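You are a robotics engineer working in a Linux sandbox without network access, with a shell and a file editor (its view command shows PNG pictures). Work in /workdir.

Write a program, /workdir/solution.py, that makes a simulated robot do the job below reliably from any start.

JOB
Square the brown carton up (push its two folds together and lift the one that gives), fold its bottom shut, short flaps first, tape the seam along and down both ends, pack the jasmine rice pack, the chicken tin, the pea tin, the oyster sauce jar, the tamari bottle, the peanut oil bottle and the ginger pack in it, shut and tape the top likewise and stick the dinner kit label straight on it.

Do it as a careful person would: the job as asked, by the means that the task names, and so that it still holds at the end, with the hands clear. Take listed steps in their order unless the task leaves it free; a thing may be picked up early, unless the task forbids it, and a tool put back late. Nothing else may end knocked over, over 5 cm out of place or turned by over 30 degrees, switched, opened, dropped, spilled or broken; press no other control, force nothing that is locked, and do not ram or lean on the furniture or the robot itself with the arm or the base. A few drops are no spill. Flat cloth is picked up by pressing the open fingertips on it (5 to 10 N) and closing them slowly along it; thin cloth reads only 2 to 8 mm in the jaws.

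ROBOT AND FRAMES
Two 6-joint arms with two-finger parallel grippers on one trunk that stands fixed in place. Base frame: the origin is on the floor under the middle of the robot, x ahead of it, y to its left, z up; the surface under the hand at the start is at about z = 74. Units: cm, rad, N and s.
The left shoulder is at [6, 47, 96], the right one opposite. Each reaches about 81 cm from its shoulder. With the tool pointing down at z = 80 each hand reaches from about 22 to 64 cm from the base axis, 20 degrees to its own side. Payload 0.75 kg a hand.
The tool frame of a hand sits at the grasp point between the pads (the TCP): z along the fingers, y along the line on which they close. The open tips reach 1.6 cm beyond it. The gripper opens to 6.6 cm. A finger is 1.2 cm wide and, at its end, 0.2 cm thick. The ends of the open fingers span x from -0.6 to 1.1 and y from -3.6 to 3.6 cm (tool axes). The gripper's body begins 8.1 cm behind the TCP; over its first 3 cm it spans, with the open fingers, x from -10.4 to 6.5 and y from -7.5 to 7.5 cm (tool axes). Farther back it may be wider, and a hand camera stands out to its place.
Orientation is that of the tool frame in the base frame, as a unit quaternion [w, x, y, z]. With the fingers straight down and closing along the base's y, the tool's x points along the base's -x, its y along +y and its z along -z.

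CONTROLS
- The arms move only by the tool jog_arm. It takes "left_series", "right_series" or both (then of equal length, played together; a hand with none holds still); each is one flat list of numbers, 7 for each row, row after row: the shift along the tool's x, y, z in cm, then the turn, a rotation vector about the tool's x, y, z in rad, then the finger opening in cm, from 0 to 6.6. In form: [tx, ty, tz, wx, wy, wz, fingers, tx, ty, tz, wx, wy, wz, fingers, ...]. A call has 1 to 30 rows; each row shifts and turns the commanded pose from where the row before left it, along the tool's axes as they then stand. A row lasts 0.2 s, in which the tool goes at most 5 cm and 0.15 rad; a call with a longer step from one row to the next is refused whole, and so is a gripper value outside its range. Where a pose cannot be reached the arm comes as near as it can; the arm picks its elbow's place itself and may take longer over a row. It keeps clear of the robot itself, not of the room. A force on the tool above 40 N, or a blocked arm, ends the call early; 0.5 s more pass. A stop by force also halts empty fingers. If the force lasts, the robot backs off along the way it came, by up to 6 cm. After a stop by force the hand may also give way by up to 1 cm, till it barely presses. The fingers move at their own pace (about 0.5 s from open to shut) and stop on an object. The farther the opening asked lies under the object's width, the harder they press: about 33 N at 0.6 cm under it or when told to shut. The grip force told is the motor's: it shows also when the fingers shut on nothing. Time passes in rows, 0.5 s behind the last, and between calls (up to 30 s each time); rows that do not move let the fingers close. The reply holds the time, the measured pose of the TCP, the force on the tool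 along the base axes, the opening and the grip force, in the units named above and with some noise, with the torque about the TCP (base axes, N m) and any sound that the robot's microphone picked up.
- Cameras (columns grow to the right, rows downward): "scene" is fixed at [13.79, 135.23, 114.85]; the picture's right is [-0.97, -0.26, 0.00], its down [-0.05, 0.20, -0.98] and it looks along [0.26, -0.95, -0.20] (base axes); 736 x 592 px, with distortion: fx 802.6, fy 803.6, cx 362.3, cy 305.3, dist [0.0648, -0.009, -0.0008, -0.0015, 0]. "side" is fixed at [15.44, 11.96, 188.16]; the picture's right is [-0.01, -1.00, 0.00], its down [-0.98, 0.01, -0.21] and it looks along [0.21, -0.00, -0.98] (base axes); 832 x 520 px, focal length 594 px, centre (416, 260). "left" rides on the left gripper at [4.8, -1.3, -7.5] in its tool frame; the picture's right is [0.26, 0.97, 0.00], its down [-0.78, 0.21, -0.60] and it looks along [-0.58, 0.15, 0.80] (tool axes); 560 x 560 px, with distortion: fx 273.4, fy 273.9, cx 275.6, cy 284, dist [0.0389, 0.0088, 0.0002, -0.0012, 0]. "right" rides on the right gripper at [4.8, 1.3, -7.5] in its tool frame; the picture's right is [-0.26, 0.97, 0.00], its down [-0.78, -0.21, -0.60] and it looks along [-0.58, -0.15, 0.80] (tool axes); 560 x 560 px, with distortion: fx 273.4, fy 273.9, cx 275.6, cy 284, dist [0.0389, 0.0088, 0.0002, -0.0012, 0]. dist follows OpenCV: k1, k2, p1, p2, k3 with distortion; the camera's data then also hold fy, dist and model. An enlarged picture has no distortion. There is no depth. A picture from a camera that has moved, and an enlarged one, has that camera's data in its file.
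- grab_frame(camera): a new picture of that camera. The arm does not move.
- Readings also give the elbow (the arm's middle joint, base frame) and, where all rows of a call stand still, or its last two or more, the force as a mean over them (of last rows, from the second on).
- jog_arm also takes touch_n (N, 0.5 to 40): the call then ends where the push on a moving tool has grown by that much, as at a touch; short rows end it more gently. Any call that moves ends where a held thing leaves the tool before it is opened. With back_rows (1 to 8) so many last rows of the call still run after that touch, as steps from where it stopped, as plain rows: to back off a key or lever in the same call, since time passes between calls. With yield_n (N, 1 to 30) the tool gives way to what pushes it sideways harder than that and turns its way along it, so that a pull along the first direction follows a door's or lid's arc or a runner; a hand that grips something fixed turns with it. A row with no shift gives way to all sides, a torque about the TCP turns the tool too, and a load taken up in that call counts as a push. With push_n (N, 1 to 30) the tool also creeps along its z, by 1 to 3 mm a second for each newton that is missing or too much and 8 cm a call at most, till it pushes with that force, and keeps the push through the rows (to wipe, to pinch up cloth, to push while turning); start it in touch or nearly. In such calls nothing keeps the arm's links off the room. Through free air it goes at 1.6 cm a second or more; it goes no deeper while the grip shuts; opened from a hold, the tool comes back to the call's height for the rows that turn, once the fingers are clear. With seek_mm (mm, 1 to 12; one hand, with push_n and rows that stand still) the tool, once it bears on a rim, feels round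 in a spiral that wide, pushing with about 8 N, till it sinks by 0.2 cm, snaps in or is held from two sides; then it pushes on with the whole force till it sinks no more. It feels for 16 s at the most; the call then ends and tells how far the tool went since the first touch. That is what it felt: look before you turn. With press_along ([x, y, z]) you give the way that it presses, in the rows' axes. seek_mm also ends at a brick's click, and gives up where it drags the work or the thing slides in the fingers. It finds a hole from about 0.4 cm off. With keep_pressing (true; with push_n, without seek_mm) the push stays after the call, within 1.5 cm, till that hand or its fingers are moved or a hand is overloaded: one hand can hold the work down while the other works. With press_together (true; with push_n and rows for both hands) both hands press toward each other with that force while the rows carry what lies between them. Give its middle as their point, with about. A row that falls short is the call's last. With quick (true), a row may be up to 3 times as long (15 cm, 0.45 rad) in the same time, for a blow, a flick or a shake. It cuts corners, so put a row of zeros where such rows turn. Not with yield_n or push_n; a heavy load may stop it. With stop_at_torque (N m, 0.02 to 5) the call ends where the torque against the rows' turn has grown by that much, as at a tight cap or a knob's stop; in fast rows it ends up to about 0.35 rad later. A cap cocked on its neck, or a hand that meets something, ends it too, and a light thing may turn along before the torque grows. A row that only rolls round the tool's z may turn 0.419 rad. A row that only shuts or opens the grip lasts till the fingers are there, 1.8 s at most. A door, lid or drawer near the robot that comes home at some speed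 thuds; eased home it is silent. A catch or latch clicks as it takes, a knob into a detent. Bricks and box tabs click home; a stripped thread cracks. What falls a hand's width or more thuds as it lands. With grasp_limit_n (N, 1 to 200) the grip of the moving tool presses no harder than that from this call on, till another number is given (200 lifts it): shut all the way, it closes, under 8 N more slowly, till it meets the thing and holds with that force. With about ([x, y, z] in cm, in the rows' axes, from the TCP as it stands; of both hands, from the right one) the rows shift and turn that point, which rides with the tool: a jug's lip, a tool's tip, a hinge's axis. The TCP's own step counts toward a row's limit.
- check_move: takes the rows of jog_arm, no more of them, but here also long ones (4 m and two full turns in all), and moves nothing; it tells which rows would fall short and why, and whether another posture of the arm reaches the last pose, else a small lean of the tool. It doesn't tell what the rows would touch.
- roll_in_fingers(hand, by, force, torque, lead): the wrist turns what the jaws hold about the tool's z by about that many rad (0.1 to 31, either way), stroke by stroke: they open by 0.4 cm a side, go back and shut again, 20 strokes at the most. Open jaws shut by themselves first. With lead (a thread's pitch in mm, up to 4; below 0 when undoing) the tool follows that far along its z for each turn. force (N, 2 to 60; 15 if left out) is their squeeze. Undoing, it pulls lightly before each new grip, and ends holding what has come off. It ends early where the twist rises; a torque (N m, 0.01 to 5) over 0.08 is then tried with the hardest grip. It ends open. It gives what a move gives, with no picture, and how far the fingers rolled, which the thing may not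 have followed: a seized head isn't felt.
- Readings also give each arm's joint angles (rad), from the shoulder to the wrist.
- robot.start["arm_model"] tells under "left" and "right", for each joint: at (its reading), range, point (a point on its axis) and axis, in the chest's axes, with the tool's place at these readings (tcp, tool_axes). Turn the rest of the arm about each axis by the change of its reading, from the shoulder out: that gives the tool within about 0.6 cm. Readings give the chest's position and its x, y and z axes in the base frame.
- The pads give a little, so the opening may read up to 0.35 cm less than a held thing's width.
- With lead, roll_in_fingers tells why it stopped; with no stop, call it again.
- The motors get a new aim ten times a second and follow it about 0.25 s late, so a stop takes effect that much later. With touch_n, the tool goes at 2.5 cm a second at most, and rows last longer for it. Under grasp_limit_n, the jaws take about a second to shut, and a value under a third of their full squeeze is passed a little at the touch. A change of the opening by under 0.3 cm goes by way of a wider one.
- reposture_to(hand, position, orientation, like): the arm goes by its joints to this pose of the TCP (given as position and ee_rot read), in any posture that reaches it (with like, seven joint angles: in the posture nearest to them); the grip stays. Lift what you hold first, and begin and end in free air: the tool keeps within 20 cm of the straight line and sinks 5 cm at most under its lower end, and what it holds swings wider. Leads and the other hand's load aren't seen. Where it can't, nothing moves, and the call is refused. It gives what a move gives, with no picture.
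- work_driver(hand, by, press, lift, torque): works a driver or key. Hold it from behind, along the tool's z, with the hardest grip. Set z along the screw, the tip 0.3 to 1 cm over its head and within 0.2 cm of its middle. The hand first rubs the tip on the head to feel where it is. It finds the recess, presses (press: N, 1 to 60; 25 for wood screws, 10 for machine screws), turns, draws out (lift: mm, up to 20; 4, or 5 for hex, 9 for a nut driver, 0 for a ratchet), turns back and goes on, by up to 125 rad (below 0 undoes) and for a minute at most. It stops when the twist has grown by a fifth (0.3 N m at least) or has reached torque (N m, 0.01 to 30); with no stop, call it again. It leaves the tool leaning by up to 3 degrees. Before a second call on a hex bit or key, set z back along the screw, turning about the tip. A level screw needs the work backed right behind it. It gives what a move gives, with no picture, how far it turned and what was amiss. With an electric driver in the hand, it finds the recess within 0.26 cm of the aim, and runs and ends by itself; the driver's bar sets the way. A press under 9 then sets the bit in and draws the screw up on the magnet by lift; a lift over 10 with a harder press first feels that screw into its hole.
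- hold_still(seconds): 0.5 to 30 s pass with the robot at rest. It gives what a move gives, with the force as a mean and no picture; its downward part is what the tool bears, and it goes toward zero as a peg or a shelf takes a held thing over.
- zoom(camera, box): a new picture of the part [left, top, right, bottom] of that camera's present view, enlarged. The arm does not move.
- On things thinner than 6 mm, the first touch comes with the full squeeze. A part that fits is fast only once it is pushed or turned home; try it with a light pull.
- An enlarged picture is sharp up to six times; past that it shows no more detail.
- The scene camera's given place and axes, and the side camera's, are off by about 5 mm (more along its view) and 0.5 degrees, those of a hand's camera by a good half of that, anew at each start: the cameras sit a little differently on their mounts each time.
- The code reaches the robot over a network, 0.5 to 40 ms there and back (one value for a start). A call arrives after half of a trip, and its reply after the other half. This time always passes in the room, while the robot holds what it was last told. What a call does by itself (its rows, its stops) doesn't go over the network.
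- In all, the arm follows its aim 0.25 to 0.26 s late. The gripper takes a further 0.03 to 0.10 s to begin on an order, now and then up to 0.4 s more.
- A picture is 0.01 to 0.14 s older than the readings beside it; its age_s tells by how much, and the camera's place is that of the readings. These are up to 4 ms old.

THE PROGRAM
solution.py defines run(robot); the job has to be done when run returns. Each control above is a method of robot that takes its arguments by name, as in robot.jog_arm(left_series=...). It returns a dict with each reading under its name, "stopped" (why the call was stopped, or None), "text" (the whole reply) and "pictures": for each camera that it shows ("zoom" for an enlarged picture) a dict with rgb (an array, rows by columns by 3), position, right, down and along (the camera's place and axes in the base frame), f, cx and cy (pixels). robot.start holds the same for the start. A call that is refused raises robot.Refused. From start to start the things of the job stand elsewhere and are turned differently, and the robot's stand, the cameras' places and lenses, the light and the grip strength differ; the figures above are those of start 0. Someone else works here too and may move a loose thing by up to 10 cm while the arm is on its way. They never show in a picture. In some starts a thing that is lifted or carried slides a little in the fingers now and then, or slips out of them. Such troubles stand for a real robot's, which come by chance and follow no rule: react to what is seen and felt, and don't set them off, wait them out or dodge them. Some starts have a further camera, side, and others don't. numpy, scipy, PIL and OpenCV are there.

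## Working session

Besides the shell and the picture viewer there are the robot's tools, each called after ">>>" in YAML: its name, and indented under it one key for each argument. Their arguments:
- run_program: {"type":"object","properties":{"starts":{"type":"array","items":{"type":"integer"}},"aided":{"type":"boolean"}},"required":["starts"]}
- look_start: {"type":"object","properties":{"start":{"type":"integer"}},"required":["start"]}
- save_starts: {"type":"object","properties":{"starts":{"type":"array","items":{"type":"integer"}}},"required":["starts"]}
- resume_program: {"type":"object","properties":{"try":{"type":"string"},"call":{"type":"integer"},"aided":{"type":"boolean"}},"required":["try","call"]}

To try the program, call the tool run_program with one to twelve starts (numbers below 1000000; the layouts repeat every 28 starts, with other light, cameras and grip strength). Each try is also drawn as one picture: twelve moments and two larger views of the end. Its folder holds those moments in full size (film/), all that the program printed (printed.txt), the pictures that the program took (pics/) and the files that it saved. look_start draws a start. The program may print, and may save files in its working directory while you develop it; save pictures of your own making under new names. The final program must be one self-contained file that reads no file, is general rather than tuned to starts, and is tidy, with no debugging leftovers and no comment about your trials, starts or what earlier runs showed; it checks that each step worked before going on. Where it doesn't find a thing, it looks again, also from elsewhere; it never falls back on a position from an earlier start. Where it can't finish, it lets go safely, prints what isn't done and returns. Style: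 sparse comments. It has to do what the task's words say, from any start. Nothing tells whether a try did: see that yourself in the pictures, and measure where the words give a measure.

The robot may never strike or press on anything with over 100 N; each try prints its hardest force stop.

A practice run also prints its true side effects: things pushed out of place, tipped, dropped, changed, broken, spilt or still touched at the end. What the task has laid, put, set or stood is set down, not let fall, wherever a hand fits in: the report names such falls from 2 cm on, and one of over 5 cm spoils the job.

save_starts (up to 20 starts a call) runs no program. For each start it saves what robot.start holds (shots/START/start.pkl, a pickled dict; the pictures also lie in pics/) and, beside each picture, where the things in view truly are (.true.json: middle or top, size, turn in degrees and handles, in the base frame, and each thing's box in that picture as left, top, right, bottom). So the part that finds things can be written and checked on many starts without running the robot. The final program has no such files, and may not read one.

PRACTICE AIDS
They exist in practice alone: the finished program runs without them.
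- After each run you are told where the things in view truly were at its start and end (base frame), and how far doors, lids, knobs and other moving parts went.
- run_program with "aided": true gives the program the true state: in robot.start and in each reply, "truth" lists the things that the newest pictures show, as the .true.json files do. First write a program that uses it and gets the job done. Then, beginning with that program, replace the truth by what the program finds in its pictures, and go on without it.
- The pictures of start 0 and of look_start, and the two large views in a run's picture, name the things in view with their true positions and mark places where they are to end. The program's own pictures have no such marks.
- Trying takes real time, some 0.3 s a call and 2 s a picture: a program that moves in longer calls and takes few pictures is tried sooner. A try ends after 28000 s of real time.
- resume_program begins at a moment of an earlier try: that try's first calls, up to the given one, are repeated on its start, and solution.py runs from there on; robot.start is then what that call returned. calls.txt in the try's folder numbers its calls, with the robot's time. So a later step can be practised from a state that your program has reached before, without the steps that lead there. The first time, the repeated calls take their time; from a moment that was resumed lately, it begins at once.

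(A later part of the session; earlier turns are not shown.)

>>> run_program:
  starts: [0,2,3,4,5,7,9,14,16,20,21,26]
  aided: true

```text
start 0: the program ran to its end; ended at 493 s after 293 calls; force stops 0; side effects: none; picture: runs/064_start0/film.png
truly, at the start (base frame, cm): brown carton middle [46.1, 5.3, 74.2], turned -102.0 degrees; jasmine rice pack middle [48.2, 43.9, 78.4], turned 143.0 degrees; brown carton inside top [41.2, 6.3, 82.3], turned -102.0 degrees; chicken tin middle [65.9, 17.1, 77.0], turned 174.0 degrees; pea tin middle [61.0, 39.0, 77.7], turned -65.0 degrees; oyster sauce jar middle [46.7, 30.9, 77.3], turned 89.0 degrees; tamari bottle middle [32.0, 35.0, 78.5], turned 75.0 degrees; peanut oil bottle middle [53.4, 33.2, 78.0], turned -109.0 degrees; ginger pack middle [60.7, 28.2, 77.0], turned -103.0 degrees; dinner kit label middle [69.3, -31.4, 81.5], turned -110.0 degrees; brown carton back bottom flap middle [33.3, -8.4, 75.1], turned to 0.0 degrees (shut 90.0, open 0.0); brown carton right bottom flap middle [33.1, -11.4, 74.5], turned to -0.0 degrees (shut 90.0, open 0.0); brown carton back wall middle [42.8, -10.4, 75.1], turned to 178.0 degrees (shut 90.0, open 0.0); brown carton front bottom flap middle [36.6, 7.3, 74.2], turned to 0.0 degrees (shut 90.0, open 0.0); brown carton left bottom flap middle [37.7, 10.2, 74.8], turned to 0.0 degrees (shut 90.0, open 0.0); brown carton back top flap middle [52.2, -12.3, 75.1], turned to 0.0 degrees (shut 90.0, open 0.0)
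truly, at the end (base frame, cm): brown carton middle [47.2, 10.8, 87.6], turned 104.0 degrees; jasmine rice pack middle [30.0, 49.8, 78.4], turned -173.0 degrees; brown carton inside top [39.2, 8.9, 92.6], turned 104.0 degrees; chicken tin middle [39.1, 49.7, 77.0], turned 81.0 degrees; pea tin middle [61.0, 39.0, 77.7], turned -65.0 degrees; oyster sauce jar middle [46.7, 49.9, 77.3], turned 109.0 degrees; tamari bottle middle [32.0, 35.0, 78.5], turned 75.0 degrees; peanut oil bottle middle [54.2, 50.0, 78.0], turned -94.0 degrees; ginger pack middle [30.1, 42.2, 77.0], turned -11.0 degrees; dinner kit label middle [69.3, -31.4, 81.5], turned -110.0 degrees; brown carton back bottom flap middle [34.3, 8.1, 95.7], turned to 53.1 degrees (shut 90.0, open 0.0); brown carton left bottom flap middle [41.0, 2.2, 92.9], turned to 88.4 degrees (shut 90.0, open 0.0); brown carton back wall middle [31.2, 7.4, 87.6], turned to 91.7 degrees (shut 90.0, open 0.0); brown carton left wall middle [41.8, -1.8, 87.6], turned to 88.3 degrees (shut 90.0, open 0.0); brown carton front bottom flap middle [44.3, 10.1, 96.0], turned to 46.2 degrees (shut 90.0, open 0.0); brown carton right bottom flap middle [37.3, 16.0, 92.7], turned to 91.8 degrees (shut 90.0, open 0.0)
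truly, parts that move: brown carton back bottom flap turns from 90 (shut) to 0 (open) degrees: 0 at the start, -11.2 to 90.3 on the way, 53.1 at the end; brown carton right bottom flap turns from 90 (shut) to 0 (open) degrees: -0 at the start, -0.7 to 152.8 on the way, 91.8 at the end; brown carton back wall turns from 90 (shut) to 0 (open) degrees: 178 at the start, 87.7 to 178 on the way, 91.7 at the end; brown carton front bottom flap turns from 90 (shut) to 0 (open) degrees: 0 at the start, -1.6 to 90.4 on the way, 46.2 at the end; brown carton left bottom flap turns from 90 (shut) to 0 (open) degrees: 0 at the start, -3.8 to 141.5 on the way, 88.4 at the end; brown carton back top flap turns from 90 (shut) to 0 (open) degrees: 0 at the start, 0 to 0 on the way, 0 at the end; brown carton left wall turns from 90 (shut) to 0 (open) degrees: 2 at the start, 2 to 135 on the way, 88.3 at the end; brown carton left top flap turns from 90 (shut) to 0 (open) degrees: 0 at the start, -1.4 to 0 on the way, -1 at the end
something slipped out of the fingers
the carton does not look as it should

start 2: the program ran to its end; ended at 482 s after 271 calls; force stops 0; side effects: kit carton back is still touched; picture: runs/064_start2/film.png
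truly, at the start (base frame, cm): brown carton middle [49.7, -7.0, 74.2], turned -90.0 degrees; jasmine rice pack middle [54.8, 23.5, 78.4], turned -67.0 degrees; brown carton inside top [44.7, -7.0, 82.3], turned -90.0 degrees; chicken tin middle [70.1, 18.9, 77.0], turned -10.0 degrees; pea tin middle [49.0, 8.4, 77.7], turned 118.0 degrees; oyster sauce jar middle [66.9, 28.2, 77.3], turned -22.0 degrees; tamari bottle middle [44.9, 18.6, 78.5], turned 179.0 degrees; peanut oil bottle middle [47.7, 34.2, 78.0], turned -124.0 degrees; ginger pack middle [57.0, 33.1, 77.0], turned 48.0 degrees; dinner kit label middle [71.7, -46.0, 81.5], turned -90.0 degrees; brown carton back bottom flap middle [40.1, -23.0, 75.1], turned to 0.0 degrees (shut 90.0, open 0.0); brown carton front bottom flap middle [40.1, -7.0, 74.2], turned to 0.0 degrees (shut 90.0, open 0.0); brown carton left bottom flap middle [40.5, -4.0, 74.8], turned to 0.0 degrees (shut 90.0, open 0.0); brown carton right bottom flap middle [40.5, -26.0, 74.5], turned to -0.0 degrees (shut 90.0, open 0.0); brown carton back wall middle [49.7, -23.0, 75.1], turned to 178.0 degrees (shut 90.0, open 0.0); brown carton left wall middle [49.7, -4.0, 74.8], turned to 2.0 degrees (shut 90.0, open 0.0)
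truly, at the end (base frame, cm): brown carton middle [33.0, 12.0, 89.6], turned 91.0 degrees; jasmine rice pack middle [35.1, 35.5, 78.4], turned -20.0 degrees; brown carton inside top [23.5, 11.8, 90.5], turned 91.0 degrees; chicken tin middle [70.1, 18.9, 77.0], turned -10.0 degrees; pea tin middle [39.8, 27.9, 77.7], turned 127.0 degrees; oyster sauce jar middle [66.9, 28.2, 77.3], turned -22.0 degrees; tamari bottle middle [60.8, 29.6, 78.5], turned -165.0 degrees; peanut oil bottle middle [47.7, 34.2, 78.0], turned -124.0 degrees; ginger pack middle [54.2, 35.4, 77.0], turned -12.0 degrees; dinner kit label middle [71.7, -46.0, 81.5], turned -90.0 degrees; brown carton left bottom flap middle [23.4, 4.7, 90.9], turned to 87.2 degrees (shut 90.0, open 0.0); brown carton front bottom flap middle [26.6, 11.9, 95.6], turned to 49.6 degrees (shut 90.0, open 0.0); brown carton back bottom flap middle [17.6, 11.7, 91.1], turned to 52.7 degrees (shut 90.0, open 0.0); brown carton right wall middle [25.4, 23.0, 85.9], turned to 89.8 degrees (shut 90.0, open 0.0); brown carton right bottom flap middle [23.2, 18.9, 90.6], turned to 90.5 degrees (shut 90.0, open 0.0); brown carton left wall middle [25.8, 0.6, 86.1], turned to 89.8 degrees (shut 90.0, open 0.0)
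truly, parts that move: brown carton back bottom flap turns from 90 (shut) to 0 (open) degrees: 0 at the start, -9 to 90.3 on the way, 52.7 at the end; brown carton front bottom flap turns from 90 (shut) to 0 (open) degrees: 0 at the start, -1.8 to 90.4 on the way, 49.6 at the end; brown carton left bottom flap turns from 90 (shut) to 0 (open) degrees: 0 at the start, -3.1 to 142 on the way, 87.2 at the end; brown carton right bottom flap turns from 90 (shut) to 0 (open) degrees: -0 at the start, -2.9 to 151.5 on the way, 90.5 at the end; brown carton back wall turns from 90 (shut) to 0 (open) degrees: 178 at the start, 87.7 to 178 on the way, 88.7 at the end; brown carton left wall turns from 90 (shut) to 0 (open) degrees: 2 at the start, 2 to 135 on the way, 89.8 at the end; brown carton right wall turns from 90 (shut) to 0 (open) degrees: 2 at the start, 2 to 135 on the way, 89.8 at the end; brown carton right top flap turns from 90 (shut) to 0 (open) degrees: -0 at the start, -0 to 1.2 on the way, 0.9 at the end
the carton does not look as it should

start 3: the program ran to its end; ended at 368 s after 252 calls; force stops 0; side effects: kit carton left bottom is still touched; picture: runs/064_start3/film.png
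truly, at the start (base frame, cm): brown carton middle [45.2, -3.2, 74.2], turned -85.0 degrees; jasmine rice pack middle [32.3, 29.1, 78.4], turned 124.0 degrees; brown carton inside top [40.3, -3.6, 82.3], turned -85.0 degrees; chicken tin middle [34.4, 16.8, 77.0], turned 97.0 degrees; pea tin middle [44.2, 26.3, 77.7], turned 137.0 degrees; oyster sauce jar middle [61.2, 18.0, 77.3], turned 109.0 degrees; tamari bottle middle [55.9, 35.0, 78.5], turned 18.0 degrees; peanut oil bottle middle [43.9, 35.5, 78.0], turned 144.0 degrees; ginger pack middle [53.5, 25.4, 77.0], turned -131.0 degrees; dinner kit label middle [70.6, -29.9, 81.5], turned -113.0 degrees; brown carton left bottom flap middle [35.8, -0.9, 74.8], turned to 0.0 degrees (shut 90.0, open 0.0); brown carton front bottom flap middle [35.6, -4.0, 74.2], turned to 0.0 degrees (shut 90.0, open 0.0); brown carton back bottom flap middle [37.0, -19.9, 75.1], turned to 0.0 degrees (shut 90.0, open 0.0); brown carton left wall middle [45.0, -0.2, 74.8], turned to 2.0 degrees (shut 90.0, open 0.0); brown carton back wall middle [46.6, -19.1, 75.1], turned to 178.0 degrees (shut 90.0, open 0.0); brown carton left top flap middle [54.2, 0.6, 74.8], turned to 0.0 degrees (shut 90.0, open 0.0)
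truly, at the end (base frame, cm): brown carton middle [42.9, 0.1, 87.7], turned 158.0 degrees; jasmine rice pack middle [30.8, 45.4, 78.4], turned 177.0 degrees; brown carton inside top [39.8, -7.5, 92.6], turned 158.0 degrees; chicken tin middle [39.9, 45.3, 77.0], turned 147.0 degrees; pea tin middle [53.6, 45.1, 77.7], turned 167.0 degrees; oyster sauce jar middle [30.6, 37.6, 77.3], turned 46.0 degrees; tamari bottle middle [61.2, 45.2, 78.5], turned 38.0 degrees; peanut oil bottle middle [45.9, 45.3, 78.0], turned 165.0 degrees; ginger pack middle [56.0, 36.2, 77.0], turned -10.0 degrees; dinner kit label middle [70.6, -29.9, 81.5], turned -113.0 degrees; brown carton left bottom flap middle [49.6, -11.6, 96.8], turned to 0.1 degrees (shut 90.0, open 0.0); brown carton back bottom flap middle [35.5, -15.1, 97.1], turned to -5.6 degrees (shut 90.0, open 0.0); brown carton left wall middle [49.7, -11.4, 87.6], turned to 85.7 degrees (shut 90.0, open 0.0); brown carton front bottom flap middle [42.9, 0.1, 97.4], turned to -1.4 degrees (shut 90.0, open 0.0); brown carton back wall middle [35.7, -14.5, 87.5], turned to 94.3 degrees (shut 90.0, open 0.0); brown carton left top flap middle [49.8, -11.3, 78.3], turned to -0.8 degrees (shut 90.0, open 0.0)
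truly, parts that move: brown carton left bottom flap turns from 90 (shut) to 0 (open) degrees: 0 at the start, -2.4 to 5.1 on the way, 0.1 at the end; brown carton front bottom flap turns from 90 (shut) to 0 (open) degrees: 0 at the start, -6.7 to 0.2 on the way, -1.4 at the end; brown carton back bottom flap turns from 90 (shut) to 0 (open) degrees: 0 at the start, -17.2 to 0 on the way, -5.6 at the end; brown carton left wall turns from 90 (shut) to 0 (open) degrees: 2 at the start, 2 to 135 on the way, 85.7 at the end; brown carton back wall turns from 90 (shut) to 0 (open) degrees: 178 at the start, 45 to 178 on the way, 94.3 at the end; brown carton left top flap turns from 90 (shut) to 0 (open) degrees: 0 at the start, -0.8 to 0 on the way, -0.8 at the end; brown carton front top flap turns from 90 (shut) to 0 (open) degrees: 0 at the start, 0 to 0 on the way, 0 at the end; brown carton right wall turns from 90 (shut) to 0 (open) degrees: 2 at the start, 2 to 86.7 on the way, 84.9 at the end
something slipped out of the fingers
the carton is not square

start 4: the program ran to its end; ended at 449 s after 253 calls; force stops 0; side effects: none; picture: runs/064_start4/film.png
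truly, at the start (base frame, cm): brown carton middle [44.7, 13.0, 74.2], turned -90.0 degrees; jasmine rice pack middle [61.6, 50.4, 78.4], turned -43.0 degrees; brown carton inside top [39.7, 13.0, 82.3], turned -90.0 degrees; chicken tin middle [53.0, 29.6, 77.0], turned -158.0 degrees; pea tin middle [35.5, 29.0, 77.7], turned -3.0 degrees; oyster sauce jar middle [32.7, 40.2, 77.3], turned 85.0 degrees; tamari bottle middle [63.8, 40.1, 78.5], turned 74.0 degrees; peanut oil bottle middle [62.8, 27.7, 78.0], turned 22.0 degrees; ginger pack middle [29.8, 46.9, 77.0], turned 35.0 degrees; dinner kit label middle [66.7, -26.0, 81.5], turned -90.0 degrees; brown carton back bottom flap middle [35.1, -3.0, 75.1], turned to 0.0 degrees (shut 90.0, open 0.0); brown carton right bottom flap middle [35.5, -6.0, 74.5], turned to -0.0 degrees (shut 90.0, open 0.0); brown carton front bottom flap middle [35.1, 13.0, 74.2], turned to 0.0 degrees (shut 90.0, open 0.0); brown carton left bottom flap middle [35.5, 16.0, 74.8], turned to 0.0 degrees (shut 90.0, open 0.0); brown carton back wall middle [44.7, -3.0, 75.1], turned to 178.0 degrees (shut 90.0, open 0.0); brown carton right wall middle [44.7, -6.0, 74.5], turned to 2.0 degrees (shut 90.0, open 0.0)
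truly, at the end (base frame, cm): brown carton middle [39.1, 16.2, 87.6], turned 108.0 degrees; jasmine rice pack middle [61.6, 50.4, 78.4], turned -43.0 degrees; brown carton inside top [31.3, 13.7, 92.6], turned 108.0 degrees; chicken tin middle [33.9, 53.8, 77.0], turned -129.0 degrees; pea tin middle [42.7, 53.8, 77.7], turned 36.0 degrees; oyster sauce jar middle [32.7, 40.2, 77.3], turned 85.0 degrees; tamari bottle middle [63.8, 40.1, 78.5], turned 74.0 degrees; peanut oil bottle middle [50.3, 54.0, 78.0], turned 54.0 degrees; ginger pack middle [29.8, 46.9, 77.0], turned 35.0 degrees; dinner kit label middle [66.8, -26.1, 81.5], turned -89.0 degrees; brown carton right bottom flap middle [28.9, 20.8, 92.7], turned to 92.2 degrees (shut 90.0, open 0.0); brown carton right wall middle [27.9, 24.7, 87.6], turned to 87.6 degrees (shut 90.0, open 0.0); brown carton front bottom flap middle [36.0, 15.2, 95.6], turned to 53.3 degrees (shut 90.0, open 0.0); brown carton back bottom flap middle [26.4, 12.9, 95.7], turned to 53.0 degrees (shut 90.0, open 0.0); brown carton left bottom flap middle [33.5, 7.3, 92.9], turned to 88.9 degrees (shut 90.0, open 0.0); brown carton right top flap middle [27.9, 24.7, 78.4], turned to 0.0 degrees (shut 90.0, open 0.0)
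truly, parts that move: brown carton back bottom flap turns from 90 (shut) to 0 (open) degrees: 0 at the start, -7.1 to 90.3 on the way, 53 at the end; brown carton right bottom flap turns from 90 (shut) to 0 (open) degrees: -0 at the start, -1.8 to 152.9 on the way, 92.2 at the end; brown carton front bottom flap turns from 90 (shut) to 0 (open) degrees: 0 at the start, 0 to 90.4 on the way, 53.3 at the end; brown carton left bottom flap turns from 90 (shut) to 0 (open) degrees: 0 at the start, -3.7 to 140.1 on the way, 88.9 at the end; brown carton back wall turns from 90 (shut) to 0 (open) degrees: 178 at the start, 87.7 to 178 on the way, 92.1 at the end; brown carton right wall turns from 90 (shut) to 0 (open) degrees: 2 at the start, 2 to 135 on the way, 87.6 at the end; brown carton left wall turns from 90 (shut) to 0 (open) degrees: 2 at the start, 2 to 135 on the way, 87.6 at the end; brown carton left top flap turns from 90 (shut) to 0 (open) degrees: 0 at the start, -0.5 to 0 on the way, -0.4 at the end
the carton does not look as it should

start 5: the program ran to its end; ended at 528 s after 310 calls; force stops 0; side effects: none; picture: runs/064_start5/film.png
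truly, at the start (base frame, cm): brown carton middle [42.8, -0.5, 74.2], turned -79.0 degrees; jasmine rice pack middle [49.5, 31.5, 78.4], turned -140.0 degrees; brown carton inside top [38.0, -1.5, 82.3], turned -79.0 degrees; chicken tin middle [64.7, 34.2, 77.0], turned -167.0 degrees; pea tin middle [35.6, 26.0, 77.7], turned 38.0 degrees; oyster sauce jar middle [32.6, 16.4, 77.3], turned -161.0 degrees; tamari bottle middle [45.0, 22.2, 78.5], turned -144.0 degrees; peanut oil bottle middle [50.6, 42.1, 78.0], turned -126.0 degrees; ginger pack middle [37.9, 40.5, 77.0], turned 23.0 degrees; dinner kit label middle [76.2, -34.4, 81.5], turned -107.0 degrees; brown carton left bottom flap middle [33.2, 0.6, 74.8], turned to 0.0 degrees (shut 90.0, open 0.0); brown carton front bottom flap middle [33.4, -2.4, 74.2], turned to 0.0 degrees (shut 90.0, open 0.0); brown carton left wall middle [42.2, 2.4, 74.8], turned to 2.0 degrees (shut 90.0, open 0.0); brown carton back bottom flap middle [36.6, -18.1, 75.1], turned to 0.0 degrees (shut 90.0, open 0.0); brown carton back wall middle [46.0, -16.2, 75.1], turned to 178.0 degrees (shut 90.0, open 0.0); brown carton left top flap middle [51.3, 4.3, 74.8], turned to 0.0 degrees (shut 90.0, open 0.0)
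truly, at the end (base frame, cm): brown carton middle [46.9, 12.3, 87.6], turned 104.0 degrees; jasmine rice pack middle [29.9, 44.9, 78.4], turned 177.0 degrees; brown carton inside top [39.0, 10.4, 92.6], turned 104.0 degrees; chicken tin middle [64.7, 34.2, 77.0], turned -167.0 degrees; pea tin middle [57.1, 45.0, 77.7], turned 77.0 degrees; oyster sauce jar middle [30.1, 37.0, 77.3], turned 173.0 degrees; tamari bottle middle [60.2, 38.9, 78.5], turned -134.0 degrees; peanut oil bottle middle [35.9, 44.8, 78.0], turned -146.0 degrees; ginger pack middle [53.8, 35.6, 77.0], turned -12.0 degrees; dinner kit label middle [76.2, -34.4, 81.5], turned -107.0 degrees; brown carton left bottom flap middle [40.7, 3.7, 92.9], turned to 88.3 degrees (shut 90.0, open 0.0); brown carton left wall middle [41.5, -0.3, 87.6], turned to 88.5 degrees (shut 90.0, open 0.0); brown carton front bottom flap middle [43.8, 11.6, 95.7], turned to 51.5 degrees (shut 90.0, open 0.0); brown carton back bottom flap middle [34.0, 9.6, 95.7], turned to 52.6 degrees (shut 90.0, open 0.0); brown carton back wall middle [30.9, 8.9, 87.6], turned to 91.5 degrees (shut 90.0, open 0.0); brown carton right wall middle [36.3, 21.5, 87.6], turned to 88.5 degrees (shut 90.0, open 0.0)
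truly, parts that move: brown carton left bottom flap turns from 90 (shut) to 0 (open) degrees: 0 at the start, -2.5 to 143.5 on the way, 88.3 at the end; brown carton front bottom flap turns from 90 (shut) to 0 (open) degrees: 0 at the start, -5.6 to 90.4 on the way, 51.5 at the end; brown carton left wall turns from 90 (shut) to 0 (open) degrees: 2 at the start, 2 to 135 on the way, 88.5 at the end; brown carton back bottom flap turns from 90 (shut) to 0 (open) degrees: 0 at the start, -10.7 to 90.4 on the way, 52.6 at the end; brown carton back wall turns from 90 (shut) to 0 (open) degrees: 178 at the start, 87.7 to 178 on the way, 91.5 at the end; brown carton left top flap turns from 90 (shut) to 0 (open) degrees: 0 at the start, -1.3 to 0 on the way, -1 at the end; brown carton front top flap turns from 90 (shut) to 0 (open) degrees: 0 at the start, 0 to 0 on the way, 0 at the end; brown carton right wall turns from 90 (shut) to 0 (open) degrees: 2 at the start, 2 to 135 on the way, 88.5 at the end
something slipped out of the fingers
the carton does not look as it should

start 7: the program ran to its end; ended at 419 s after 280 calls; force stops 0; side effects: none; picture: runs/064_start7/film.png
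truly, at the start (base frame, cm): brown carton middle [31.4, -13.7, 74.2], turned -82.0 degrees; jasmine rice pack middle [41.8, 15.9, 78.4], turned -72.0 degrees; brown carton inside top [26.5, -14.4, 82.3], turned -82.0 degrees; chicken tin middle [48.7, 25.0, 77.0], turned -36.0 degrees; pea tin middle [52.9, 5.0, 77.7], turned 32.0 degrees; oyster sauce jar middle [55.2, 16.2, 77.3], turned 0.0 degrees; tamari bottle middle [44.5, 6.5, 78.5], turned -63.0 degrees; peanut oil bottle middle [59.0, 27.7, 78.0], turned 60.0 degrees; ginger pack middle [31.9, 16.5, 77.0], turned -57.0 degrees; dinner kit label middle [68.5, -42.0, 81.5], turned -113.0 degrees; flame ring middle [45.4, 69.0, 74.6], turned -90.0 degrees; burner cap middle [54.1, 69.0, 74.6], turned -90.0 degrees; burner head middle [36.7, 60.3, 75.2], turned -125.0 degrees; flame ring middle [45.4, 60.3, 74.6], turned -90.0 degrees; brown carton back wall middle [33.6, -29.6, 75.1], turned to 178.0 degrees (shut 90.0, open 0.0); brown carton back top flap middle [43.2, -28.2, 75.1], turned to 0.0 degrees (shut 90.0, open 0.0)
truly, at the end (base frame, cm): brown carton middle [45.7, -8.0, 74.2], turned -88.0 degrees; jasmine rice pack middle [25.0, 30.1, 78.4], turned -42.0 degrees; brown carton inside top [40.8, -8.2, 82.3], turned -88.0 degrees; chicken tin middle [34.3, 29.5, 77.0], turned -34.0 degrees; pea tin middle [25.1, 20.6, 77.7], turned -59.0 degrees; oyster sauce jar middle [53.9, 29.6, 77.3], turned 7.0 degrees; tamari bottle middle [31.5, 23.7, 78.5], turned -3.0 degrees; peanut oil bottle middle [59.0, 27.7, 78.0], turned 60.0 degrees; ginger pack middle [54.1, 22.5, 77.0], turned -27.0 degrees; dinner kit label middle [68.5, -42.0, 81.5], turned -113.0 degrees; brown carton back wall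 middle [46.2, -23.4, 79.0], turned to 163.9 degrees (shut 90.0, open 0.0); brown carton right wall middle [46.3, -26.8, 76.4], turned to 16.1 degrees (shut 90.0, open 0.0); brown carton back bottom flap middle [36.6, -23.7, 79.0], turned to 0.0 degrees (shut 90.0, open 0.0); brown carton back top flap middle [55.9, -23.1, 79.0], turned to 0.0 degrees (shut 90.0, open 0.0); brown carton right bottom flap middle [37.1, -27.0, 76.4], turned to -0.3 degrees (shut 90.0, open 0.0); brown carton right top flap middle [55.6, -26.5, 76.4], turned to -0.3 degrees (shut 90.0, open 0.0)
truly, parts that move: brown carton back wall turns from 90 (shut) to 0 (open) degrees: 178 at the start, 122.5 to 178 on the way, 163.9 at the end; brown carton back top flap turns from 90 (shut) to 0 (open) degrees: 0 at the start, 0 to 0 on the way, 0 at the end; brown carton front top flap turns from 90 (shut) to 0 (open) degrees: 0 at the start, 0 to 0.9 on the way, 0.8 at the end; brown carton left wall turns from 90 (shut) to 0 (open) degrees: 2 at the start, 2 to 57.5 on the way, 16.1 at the end; brown carton left top flap turns from 90 (shut) to 0 (open) degrees: 0 at the start, 0 to 0 on the way, 0 at the end; brown carton back bottom flap turns from 90 (shut) to 0 (open) degrees: 0 at the start, 0 to 0 on the way, 0 at the end; brown carton front bottom flap turns from 90 (shut) to 0 (open) degrees: 0 at the start, 0 to 0.1 on the way, 0 at the end; brown carton left bottom flap turns from 90 (shut) to 0 (open) degrees: 0 at the start, 0 to 0 on the way, 0 at the end
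the flat carton does not slide
the carton did not open
the carton did not open
the carton did not open
the carton did not open

start 9: the program ran to its end; ended at 408 s after 300 calls; force stops 0; side effects: kit oil was dropped, not set down; peanut oil bottle was let fall 11 cm into its place; picture: runs/064_start9/film.png
truly, at the start (base frame, cm): brown carton middle [37.5, -6.5, 74.2], turned -72.0 degrees; jasmine rice pack middle [54.2, 27.5, 78.4], turned -95.0 degrees; brown carton inside top [32.8, -8.0, 82.3], turned -72.0 degrees; chicken tin middle [32.6, 24.9, 77.0], turned 120.0 degrees; pea tin middle [66.4, 31.6, 77.7], turned -157.0 degrees; oyster sauce jar middle [38.2, 12.6, 77.3], turned 178.0 degrees; tamari bottle middle [59.8, 9.7, 78.5], turned 167.0 degrees; peanut oil bottle middle [40.6, 23.1, 78.0], turned 67.0 degrees; ginger pack middle [51.5, 12.5, 77.0], turned 1.0 degrees; dinner kit label middle [71.7, -42.1, 81.5], turned -125.0 degrees; brown carton left bottom flap middle [27.8, -6.5, 74.8], turned to 0.0 degrees (shut 90.0, open 0.0); brown carton front bottom flap middle [28.4, -9.5, 74.2], turned to 0.0 degrees (shut 90.0, open 0.0); brown carton left wall middle [36.6, -3.6, 74.8], turned to 2.0 degrees (shut 90.0, open 0.0); brown carton back bottom flap middle [33.4, -24.7, 75.1], turned to 0.0 degrees (shut 90.0, open 0.0); brown carton back wall middle [42.5, -21.7, 75.1], turned to 178.0 degrees (shut 90.0, open 0.0); brown carton left top flap middle [45.4, -0.7, 74.8], turned to 0.0 degrees (shut 90.0, open 0.0)
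truly, at the end (base frame, cm): brown carton middle [37.5, -6.5, 74.2], turned -72.0 degrees; jasmine rice pack middle [30.6, 35.3, 78.4], turned -24.0 degrees; brown carton inside top [32.8, -8.0, 82.3], turned -72.0 degrees; chicken tin middle [32.6, 24.9, 77.0], turned 120.0 degrees; pea tin middle [66.4, 31.6, 77.7], turned -157.0 degrees; oyster sauce jar middle [39.8, 35.3, 77.3], turned -147.0 degrees; tamari bottle middle [47.4, 35.2, 78.5], turned 166.0 degrees; peanut oil bottle middle [52.3, 35.6, 75.8], turned 165.0 degrees; ginger pack middle [51.5, 12.5, 77.0], turned 1.0 degrees; dinner kit label middle [71.7, -42.1, 81.5], turned -125.0 degrees; brown carton left bottom flap middle [27.8, -6.5, 74.8], turned to 0.0 degrees (shut 90.0, open 0.0); brown carton front bottom flap middle [28.4, -9.5, 74.2], turned to 0.0 degrees (shut 90.0, open 0.0); brown carton left wall middle [36.6, -3.6, 74.8], turned to 2.0 degrees (shut 90.0, open 0.0); brown carton back bottom flap middle [33.4, -24.7, 75.1], turned to 0.0 degrees (shut 90.0, open 0.0); brown carton back wall middle [42.5, -21.7, 75.1], turned to 178.0 degrees (shut 90.0, open 0.0); brown carton right bottom flap middle [34.7, -27.4, 74.5], turned to -0.0 degrees (shut 90.0, open 0.0)
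truly, parts that move: brown carton left bottom flap turns from 90 (shut) to 0 (open) degrees: 0 at the start, 0 to 0 on the way, 0 at the end; brown carton front bottom flap turns from 90 (shut) to 0 (open) degrees: 0 at the start, 0 to 0 on the way, 0 at the end; brown carton left wall turns from 90 (shut) to 0 (open) degrees: 2 at the start, 2 to 2 on the way, 2 at the end; brown carton back bottom flap turns from 90 (shut) to 0 (open) degrees: 0 at the start, 0 to 0 on the way, 0 at the end; brown carton back wall turns from 90 (shut) to 0 (open) degrees: 178 at the start, 178 to 178 on the way, 178 at the end; brown carton left top flap turns from 90 (shut) to 0 (open) degrees: 0 at the start, 0 to 0 on the way, 0 at the end; brown carton front top flap turns from 90 (shut) to 0 (open) degrees: 0 at the start, 0 to 0 on the way, 0 at the end; brown carton back top flap turns from 90 (shut) to 0 (open) degrees: 0 at the start, 0 to 0 on the way, 0 at the end
something slipped out of the fingers
the peanut oil bottle is not to be seen
the peanut oil bottle is not to be seen
the peanut oil bottle is not to be seen

start 14: the program ran to its end; ended at 428 s after 237 calls; force stops 0; side effects: kit carton back bottom is still touched; kit carton front bottom is still touched; kit gun is still touched; picture: runs/064_start14/film.png
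truly, at the start (base frame, cm): brown carton middle [48.7, 24.4, 74.2], turned -102.0 degrees; jasmine rice pack middle [42.7, 49.1, 78.4], turned -123.0 degrees; brown carton inside top [43.9, 25.4, 82.3], turned -102.0 degrees; chicken tin middle [71.3, 19.5, 77.0], turned -116.0 degrees; pea tin middle [69.1, 28.3, 77.7], turned -11.0 degrees; oyster sauce jar middle [72.8, 41.5, 77.3], turned 1.0 degrees; tamari bottle middle [54.4, 43.4, 78.5], turned 134.0 degrees; peanut oil bottle middle [60.7, 50.5, 78.0], turned 137.0 degrees; ginger pack middle [36.0, 41.3, 77.0], turned -42.0 degrees; dinner kit label middle [74.6, -29.0, 81.5], turned -59.0 degrees; brown carton right bottom flap middle [35.9, 7.6, 74.5], turned to -0.0 degrees (shut 90.0, open 0.0); brown carton back bottom flap middle [36.1, 10.7, 75.1], turned to 0.0 degrees (shut 90.0, open 0.0); brown carton back wall middle [45.5, 8.7, 75.1], turned to 178.0 degrees (shut 90.0, open 0.0); brown carton left bottom flap middle [40.3, 29.2, 74.8], turned to 0.0 degrees (shut 90.0, open 0.0); brown carton front bottom flap middle [39.3, 26.3, 74.2], turned to 0.0 degrees (shut 90.0, open 0.0); brown carton back top flap middle [55.0, 6.8, 75.1], turned to 0.0 degrees (shut 90.0, open 0.0)
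truly, at the end (base frame, cm): brown carton middle [44.4, 4.8, 87.7], turned 159.0 degrees; jasmine rice pack middle [42.7, 49.1, 78.4], turned -123.0 degrees; brown carton inside top [41.4, -2.9, 92.7], turned 159.0 degrees; chicken tin middle [35.8, 53.7, 77.0], turned -177.0 degrees; pea tin middle [69.1, 28.3, 77.7], turned -11.0 degrees; oyster sauce jar middle [50.8, 53.8, 77.3], turned -78.0 degrees; tamari bottle middle [54.4, 43.4, 78.5], turned 134.0 degrees; peanut oil bottle middle [60.7, 50.5, 78.0], turned 137.0 degrees; ginger pack middle [35.5, 44.9, 77.0], turned -4.0 degrees; dinner kit label middle [74.6, -29.0, 81.5], turned -59.0 degrees; brown carton right bottom flap middle [35.0, -0.3, 92.7], turned to 91.3 degrees (shut 90.0, open 0.0); brown carton right wall middle [31.2, 1.1, 87.6], turned to 91.5 degrees (shut 90.0, open 0.0); brown carton front bottom flap middle [42.9, 1.0, 93.2], turned to 90.3 degrees (shut 90.0, open 0.0); red tape gun middle [61.0, -10.7, 103.0], turned 86.0 degrees; brown carton back bottom flap middle [40.3, -6.9, 93.2], turned to 90.3 degrees (shut 90.0, open 0.0); brown carton back wall middle [38.9, -10.7, 87.7], turned to 88.5 degrees (shut 90.0, open 0.0)
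truly, parts that move: brown carton right bottom flap turns from 90 (shut) to 0 (open) degrees: -0 at the start, -1.6 to 152.1 on the way, 91.3 at the end; brown carton back bottom flap turns from 90 (shut) to 0 (open) degrees: 0 at the start, -7.2 to 90.3 on the way, 90.3 at the end; brown carton back wall turns from 90 (shut) to 0 (open) degrees: 178 at the start, 87.7 to 178 on the way, 88.5 at the end; brown carton left bottom flap turns from 90 (shut) to 0 (open) degrees: 0 at the start, -7.5 to 145.1 on the way, 90.5 at the end; brown carton front bottom flap turns from 90 (shut) to 0 (open) degrees: 0 at the start, -0.6 to 90.3 on the way, 90.3 at the end; brown carton back top flap turns from 90 (shut) to 0 (open) degrees: 0 at the start, 0 to 0 on the way, 0 at the end; brown carton left wall turns from 90 (shut) to 0 (open) degrees: 2 at the start, 2 to 135 on the way, 92.3 at the end; brown carton left top flap turns from 90 (shut) to 0 (open) degrees: 0 at the start, -1.4 to 0 on the way, -1.3 at the end
the right hand cannot reach [ 60. -10. 108.]

start 16: the program ran to its end; ended at 598 s after 365 calls; force stops 0; side effects: none; picture: runs/064_start16/film.png
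truly, at the start (base frame, cm): brown carton middle [30.1, -13.0, 74.2], turned -83.0 degrees; jasmine rice pack middle [61.4, -10.8, 78.4], turned -49.0 degrees; brown carton inside top [25.1, -13.6, 82.3], turned -83.0 degrees; chicken tin middle [33.2, 16.0, 77.0], turned 112.0 degrees; pea tin middle [55.3, 13.7, 77.7], turned -7.0 degrees; oyster sauce jar middle [46.9, 5.0, 77.3], turned 41.0 degrees; tamari bottle middle [42.9, 13.9, 78.5], turned 45.0 degrees; peanut oil bottle middle [30.8, 28.2, 78.0], turned -54.0 degrees; ginger pack middle [37.3, 5.4, 77.0], turned -71.0 degrees; dinner kit label middle [72.0, -46.7, 81.5], turned -88.0 degrees; brown carton left top flap middle [38.9, -8.9, 74.8], turned to 0.0 degrees (shut 90.0, open 0.0); brown carton left wall middle [29.7, -10.0, 74.8], turned to 2.0 degrees (shut 90.0, open 0.0); brown carton front top flap middle [39.6, -11.9, 74.2], turned to 0.0 degrees (shut 90.0, open 0.0); brown carton back wall middle [31.9, -28.9, 75.1], turned to 178.0 degrees (shut 90.0, open 0.0); brown carton left bottom flap middle [20.5, -11.1, 74.8], turned to 0.0 degrees (shut 90.0, open 0.0); brown carton front bottom flap middle [20.5, -14.1, 74.2], turned to 0.0 degrees (shut 90.0, open 0.0)
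truly, at the end (base frame, cm): brown carton middle [47.2, 10.6, 87.6], turned 103.0 degrees; jasmine rice pack middle [33.4, 22.6, 78.4], turned -7.0 degrees; brown carton inside top [39.2, 8.8, 92.6], turned 103.0 degrees; chicken tin middle [37.1, 30.3, 77.0], turned 130.0 degrees; pea tin middle [55.2, 30.5, 77.7], turned 3.0 degrees; oyster sauce jar middle [25.0, 24.1, 77.3], turned 81.0 degrees; tamari bottle middle [25.1, 29.9, 78.5], turned 50.0 degrees; peanut oil bottle middle [30.8, 28.2, 78.0], turned -54.0 degrees; ginger pack middle [57.3, 24.1, 77.0], turned -27.0 degrees; dinner kit label middle [72.0, -46.7, 81.5], turned -88.0 degrees; brown carton right bottom flap middle [37.5, 15.9, 92.6], turned to 92.5 degrees (shut 90.0, open 0.0); brown carton left wall middle [41.7, -1.9, 87.6], turned to 88.5 degrees (shut 90.0, open 0.0); brown carton right wall middle [36.7, 19.9, 87.6], turned to 88.5 degrees (shut 90.0, open 0.0); brown carton left bottom flap middle [40.9, 2.1, 93.0], turned to 88.1 degrees (shut 90.0, open 0.0); brown carton back bottom flap middle [34.3, 8.1, 95.7], turned to 53.1 degrees (shut 90.0, open 0.0); brown carton front bottom flap middle [44.3, 10.0, 96.0], turned to 46.5 degrees (shut 90.0, open 0.0)
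truly, parts that move: brown carton left top flap turns from 90 (shut) to 0 (open) degrees: 0 at the start, -1.4 to 0 on the way, -1 at the end; brown carton left wall turns from 90 (shut) to 0 (open) degrees: 2 at the start, 2 to 135 on the way, 88.5 at the end; brown carton front top flap turns from 90 (shut) to 0 (open) degrees: 0 at the start, 0 to 0.1 on the way, 0.1 at the end; brown carton back wall turns from 90 (shut) to 0 (open) degrees: 178 at the start, 87.1 to 178 on the way, 91.5 at the end; brown carton left bottom flap turns from 90 (shut) to 0 (open) degrees: 0 at the start, -4.1 to 144.4 on the way, 88.1 at the end; brown carton front bottom flap turns from 90 (shut) to 0 (open) degrees: 0 at the start, -0.3 to 90.4 on the way, 46.5 at the end; brown carton right wall turns from 90 (shut) to 0 (open) degrees: 2 at the start, 2 to 135 on the way, 88.5 at the end; brown carton right top flap turns from 90 (shut) to 0 (open) degrees: -0 at the start, -0 to 0.1 on the way, 0.1 at the end
there is no room for the carton
the flat carton does not slide
the left hand cannot work at [45. 12. 92.]

start 20: the program ran to its end; ended at 255 s after 173 calls; force stops 0; side effects: kit soy is still touched; picture: runs/064_start20/film.png
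truly, at the start (base frame, cm): brown carton middle [39.7, 8.0, 74.2], turned -90.0 degrees; jasmine rice pack middle [58.8, 29.3, 78.4], turned -133.0 degrees; brown carton inside top [34.7, 8.0, 82.3], turned -90.0 degrees; chicken tin middle [58.4, 9.9, 77.0], turned 156.0 degrees; pea tin middle [57.4, 47.0, 77.7], turned 44.0 degrees; oyster sauce jar middle [32.5, 31.1, 77.3], turned 40.0 degrees; tamari bottle middle [41.8, 33.1, 78.5], turned -3.0 degrees; peanut oil bottle middle [44.5, 50.3, 78.0], turned 162.0 degrees; ginger pack middle [23.9, 29.5, 77.0], turned -174.0 degrees; dinner kit label middle [61.7, -31.0, 81.5], turned -90.0 degrees; brown carton back bottom flap middle [30.1, -8.0, 75.1], turned to 0.0 degrees (shut 90.0, open 0.0); brown carton front bottom flap middle [30.1, 8.0, 74.2], turned to 0.0 degrees (shut 90.0, open 0.0); brown carton left bottom flap middle [30.5, 11.0, 74.8], turned to 0.0 degrees (shut 90.0, open 0.0); brown carton back wall middle [39.7, -8.0, 75.1], turned to 178.0 degrees (shut 90.0, open 0.0); brown carton left wall middle [39.7, 11.0, 74.8], turned to 2.0 degrees (shut 90.0, open 0.0); brown carton back top flap middle [49.3, -8.0, 75.1], turned to 0.0 degrees (shut 90.0, open 0.0)
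truly, at the end (base frame, cm): brown carton middle [38.5, 7.8, 74.2], turned -90.0 degrees; jasmine rice pack middle [24.7, 49.6, 78.4], turned -171.0 degrees; brown carton inside top [33.6, 7.8, 82.3], turned -90.0 degrees; chicken tin middle [34.2, 49.3, 77.0], turned -54.0 degrees; pea tin middle [57.4, 47.0, 77.7], turned 44.0 degrees; oyster sauce jar middle [24.6, 42.2, 77.3], turned -115.0 degrees; tamari bottle middle [41.8, 33.1, 78.5], turned -2.0 degrees; peanut oil bottle middle [44.5, 50.3, 78.0], turned 162.0 degrees; ginger pack middle [23.9, 29.5, 77.0], turned -174.0 degrees; dinner kit label middle [61.7, -31.0, 81.5], turned -90.0 degrees; brown carton left wall middle [38.5, 10.8, 74.8], turned to 2.0 degrees (shut 90.0, open 0.0); brown carton left top flap middle [47.8, 10.9, 74.9], turned to -0.0 degrees (shut 90.0, open 0.0); brown carton left bottom flap middle [29.3, 10.7, 74.8], turned to 0.0 degrees (shut 90.0, open 0.0); brown carton front top flap middle [48.2, 7.9, 74.2], turned to -0.1 degrees (shut 90.0, open 0.0); brown carton front bottom flap middle [28.9, 7.7, 74.2], turned to 0.1 degrees (shut 90.0, open 0.0); stove knob middle [44.7, 64.2, 75.4], turned -60.0 degrees
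truly, parts that move: brown carton back bottom flap turns from 90 (shut) to 0 (open) degrees: 0 at the start, 0 to 0 on the way, 0 at the end; brown carton front bottom flap turns from 90 (shut) to 0 (open) degrees: 0 at the start, 0 to 0.1 on the way, 0.1 at the end; brown carton left bottom flap turns from 90 (shut) to 0 (open) degrees: 0 at the start, 0 to 0 on the way, 0 at the end; brown carton back wall turns from 90 (shut) to 0 (open) degrees: 178 at the start, 178 to 178 on the way, 178 at the end; brown carton left wall turns from 90 (shut) to 0 (open) degrees: 2 at the start, 2 to 2 on the way, 2 at the end; brown carton back top flap turns from 90 (shut) to 0 (open) degrees: 0 at the start, 0 to 0 on the way, 0 at the end; brown carton left top flap turns from 90 (shut) to 0 (open) degrees: 0 at the start, 0 to 0 on the way, -0 at the end; brown carton front top flap turns from 90 (shut) to 0 (open) degrees: 0 at the start, -0.1 to 0 on the way, -0.1 at the end
something slipped out of the fingers
the fingers missed the tamari bottle
the fingers missed the tamari bottle
the fingers missed the tamari bottle

start 21: the program ran to its end; ended at 487 s after 277 calls; force stops 0; side effects: none; picture: runs/064_start21/film.png
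truly, at the start (base frame, cm): brown carton middle [41.2, 9.5, 74.2], turned -60.0 degrees; jasmine rice pack middle [42.6, 35.3, 78.4], turned 139.0 degrees; brown carton inside top [36.9, 7.0, 82.3], turned -60.0 degrees; chicken tin middle [60.9, 9.0, 77.0], turned -11.0 degrees; pea tin middle [52.7, 30.3, 77.7], turned 137.0 degrees; oyster sauce jar middle [66.0, 30.8, 77.3], turned -105.0 degrees; tamari bottle middle [33.9, 47.6, 78.5], turned -128.0 degrees; peanut oil bottle middle [35.6, 26.5, 78.0], turned 121.0 degrees; ginger pack middle [28.4, 39.0, 77.0], turned 32.0 degrees; dinner kit label middle [71.8, -31.7, 81.5], turned -51.0 degrees; brown carton front bottom flap middle [32.9, 4.7, 74.2], turned to 0.0 degrees (shut 90.0, open 0.0); brown carton left bottom flap middle [31.7, 7.5, 74.8], turned to 0.0 degrees (shut 90.0, open 0.0); brown carton back bottom flap middle [40.9, -9.1, 75.1], turned to 0.0 degrees (shut 90.0, open 0.0); brown carton left wall middle [39.7, 12.1, 74.8], turned to 2.0 degrees (shut 90.0, open 0.0); brown carton back wall middle [49.2, -4.3, 75.1], turned to 178.0 degrees (shut 90.0, open 0.0); brown carton right bottom flap middle [42.7, -11.6, 74.5], turned to -0.0 degrees (shut 90.0, open 0.0)
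truly, at the end (base frame, cm): brown carton middle [46.7, 12.5, 87.6], turned 107.0 degrees; jasmine rice pack middle [25.3, 50.5, 78.4], turned -170.0 degrees; brown carton inside top [38.9, 10.1, 92.6], turned 107.0 degrees; chicken tin middle [40.4, 50.2, 77.0], turned -82.0 degrees; pea tin middle [49.7, 50.4, 77.7], turned 157.0 degrees; oyster sauce jar middle [66.0, 30.8, 77.3], turned -105.0 degrees; tamari bottle middle [33.9, 47.6, 78.5], turned -128.0 degrees; peanut oil bottle middle [57.2, 50.4, 78.0], turned 159.0 degrees; ginger pack middle [28.4, 39.0, 77.0], turned 32.0 degrees; dinner kit label middle [71.8, -31.7, 81.5], turned -51.0 degrees; brown carton back bottom flap middle [34.2, 8.7, 95.6], turned to 53.2 degrees (shut 90.0, open 0.0); brown carton left bottom flap middle [41.0, 3.3, 93.0], turned to 87.3 degrees (shut 90.0, open 0.0); brown carton back wall middle [31.1, 7.7, 87.6], turned to 90.2 degrees (shut 90.0, open 0.0); brown carton left wall middle [42.2, -0.6, 87.6], turned to 89.8 degrees (shut 90.0, open 0.0); brown carton right wall middle [35.6, 20.8, 87.6], turned to 89.8 degrees (shut 90.0, open 0.0); brown carton right bottom flap middle [36.8, 16.9, 92.7], turned to 91.6 degrees (shut 90.0, open 0.0)
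truly, parts that move: brown carton front bottom flap turns from 90 (shut) to 0 (open) degrees: 0 at the start, -5.8 to 90.4 on the way, 50.7 at the end; brown carton left bottom flap turns from 90 (shut) to 0 (open) degrees: 0 at the start, -2.5 to 139.5 on the way, 87.3 at the end; brown carton back bottom flap turns from 90 (shut) to 0 (open) degrees: 0 at the start, -15.5 to 90.3 on the way, 53.2 at the end; brown carton left wall turns from 90 (shut) to 0 (open) degrees: 2 at the start, 2 to 135 on the way, 89.8 at the end; brown carton back wall turns from 90 (shut) to 0 (open) degrees: 178 at the start, 45 to 178 on the way, 90.2 at the end; brown carton right bottom flap turns from 90 (shut) to 0 (open) degrees: -0 at the start, -0 to 153 on the way, 91.6 at the end; brown carton left top flap turns from 90 (shut) to 0 (open) degrees: 0 at the start, -1.4 to 0 on the way, -1.1 at the end; brown carton front top flap turns from 90 (shut) to 0 (open) degrees: 0 at the start, 0 to 0.3 on the way, 0.3 at the end
the carton does not look as it should

start 26: the program ran to its end; ended at 251 s after 168 calls; force stops 0; side effects: kit carton left bottom is still touched; picture: runs/064_start26/film.png
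truly, at the start (base frame, cm): brown carton middle [44.7, 8.0, 74.2], turned -90.0 degrees; jasmine rice pack middle [31.3, 38.6, 78.4], turned 162.0 degrees; brown carton inside top [39.7, 8.0, 82.3], turned -90.0 degrees; chicken tin middle [53.1, 30.5, 77.0], turned 168.0 degrees; pea tin middle [63.1, 13.4, 77.7], turned 106.0 degrees; oyster sauce jar middle [35.6, 47.8, 77.3], turned -118.0 degrees; tamari bottle middle [61.1, 44.0, 78.5], turned 158.0 degrees; peanut oil bottle middle [52.9, 22.9, 78.0], turned 94.0 degrees; ginger pack middle [38.9, 40.2, 77.0], turned 29.0 degrees; dinner kit label middle [66.7, -31.0, 81.5], turned -90.0 degrees; brown carton back bottom flap middle [35.1, -8.0, 75.1], turned to 0.0 degrees (shut 90.0, open 0.0); brown carton front bottom flap middle [35.1, 8.0, 74.2], turned to 0.0 degrees (shut 90.0, open 0.0); brown carton left bottom flap middle [35.5, 11.0, 74.8], turned to 0.0 degrees (shut 90.0, open 0.0); brown carton back wall middle [44.7, -8.0, 75.1], turned to 178.0 degrees (shut 90.0, open 0.0); brown carton left wall middle [44.7, 11.0, 74.8], turned to 2.0 degrees (shut 90.0, open 0.0); brown carton back top flap middle [54.3, -8.0, 75.1], turned to 0.0 degrees (shut 90.0, open 0.0)
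truly, at the end (base frame, cm): brown carton middle [41.9, 23.3, 124.1], turned -83.0 degrees; jasmine rice pack middle [31.3, 38.6, 78.4], turned 162.0 degrees; brown carton inside top [40.2, 14.3, 126.8], turned -83.0 degrees; chicken tin middle [44.2, 50.3, 77.0], turned -143.0 degrees; pea tin middle [53.7, 49.9, 77.7], turned 107.0 degrees; oyster sauce jar middle [35.6, 47.8, 77.3], turned -118.0 degrees; tamari bottle middle [61.1, 44.0, 78.5], turned 158.0 degrees; peanut oil bottle middle [30.5, 50.4, 78.0], turned 123.0 degrees; ginger pack middle [39.5, 42.7, 77.0], turned -7.0 degrees; dinner kit label middle [66.7, -31.0, 81.5], turned -90.0 degrees; brown carton left bottom flap middle [35.4, 15.9, 132.9], turned to 2.4 degrees (shut 90.0, open 0.0); brown carton front bottom flap middle [32.9, 19.9, 124.8], turned to 0.1 degrees (shut 90.0, open 0.0); brown carton left wall middle [44.1, 19.1, 132.4], turned to 55.6 degrees (shut 90.0, open 0.0); brown carton back bottom flap middle [38.0, 5.2, 120.1], turned to 0.0 degrees (shut 90.0, open 0.0); brown carton back wall middle [47.1, 8.6, 119.4], turned to 124.4 degrees (shut 90.0, open 0.0); brown carton right bottom flap middle [36.2, 9.6, 111.7], turned to 0.0 degrees (shut 90.0, open 0.0)
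truly, parts that move: brown carton back bottom flap turns from 90 (shut) to 0 (open) degrees: 0 at the start, 0 to 0 on the way, 0 at the end; brown carton front bottom flap turns from 90 (shut) to 0 (open) degrees: 0 at the start, 0 to 0.1 on the way, 0.1 at the end; brown carton left bottom flap turns from 90 (shut) to 0 (open) degrees: 0 at the start, -0.5 to 2.4 on the way, 2.4 at the end; brown carton back wall turns from 90 (shut) to 0 (open) degrees: 178 at the start, 89.2 to 178 on the way, 124.4 at the end; brown carton left wall turns from 90 (shut) to 0 (open) degrees: 2 at the start, 2 to 90.8 on the way, 55.6 at the end; brown carton back top flap turns from 90 (shut) to 0 (open) degrees: 0 at the start, 0 to 0 on the way, 0 at the end; brown carton left top flap turns from 90 (shut) to 0 (open) degrees: 0 at the start, 0 to 0 on the way, 0 at the end; brown carton front top flap turns from 90 (shut) to 0 (open) degrees: 0 at the start, 0 to 0.1 on the way, 0.1 at the end
right hand out of reach, approached as far as the arm can
```

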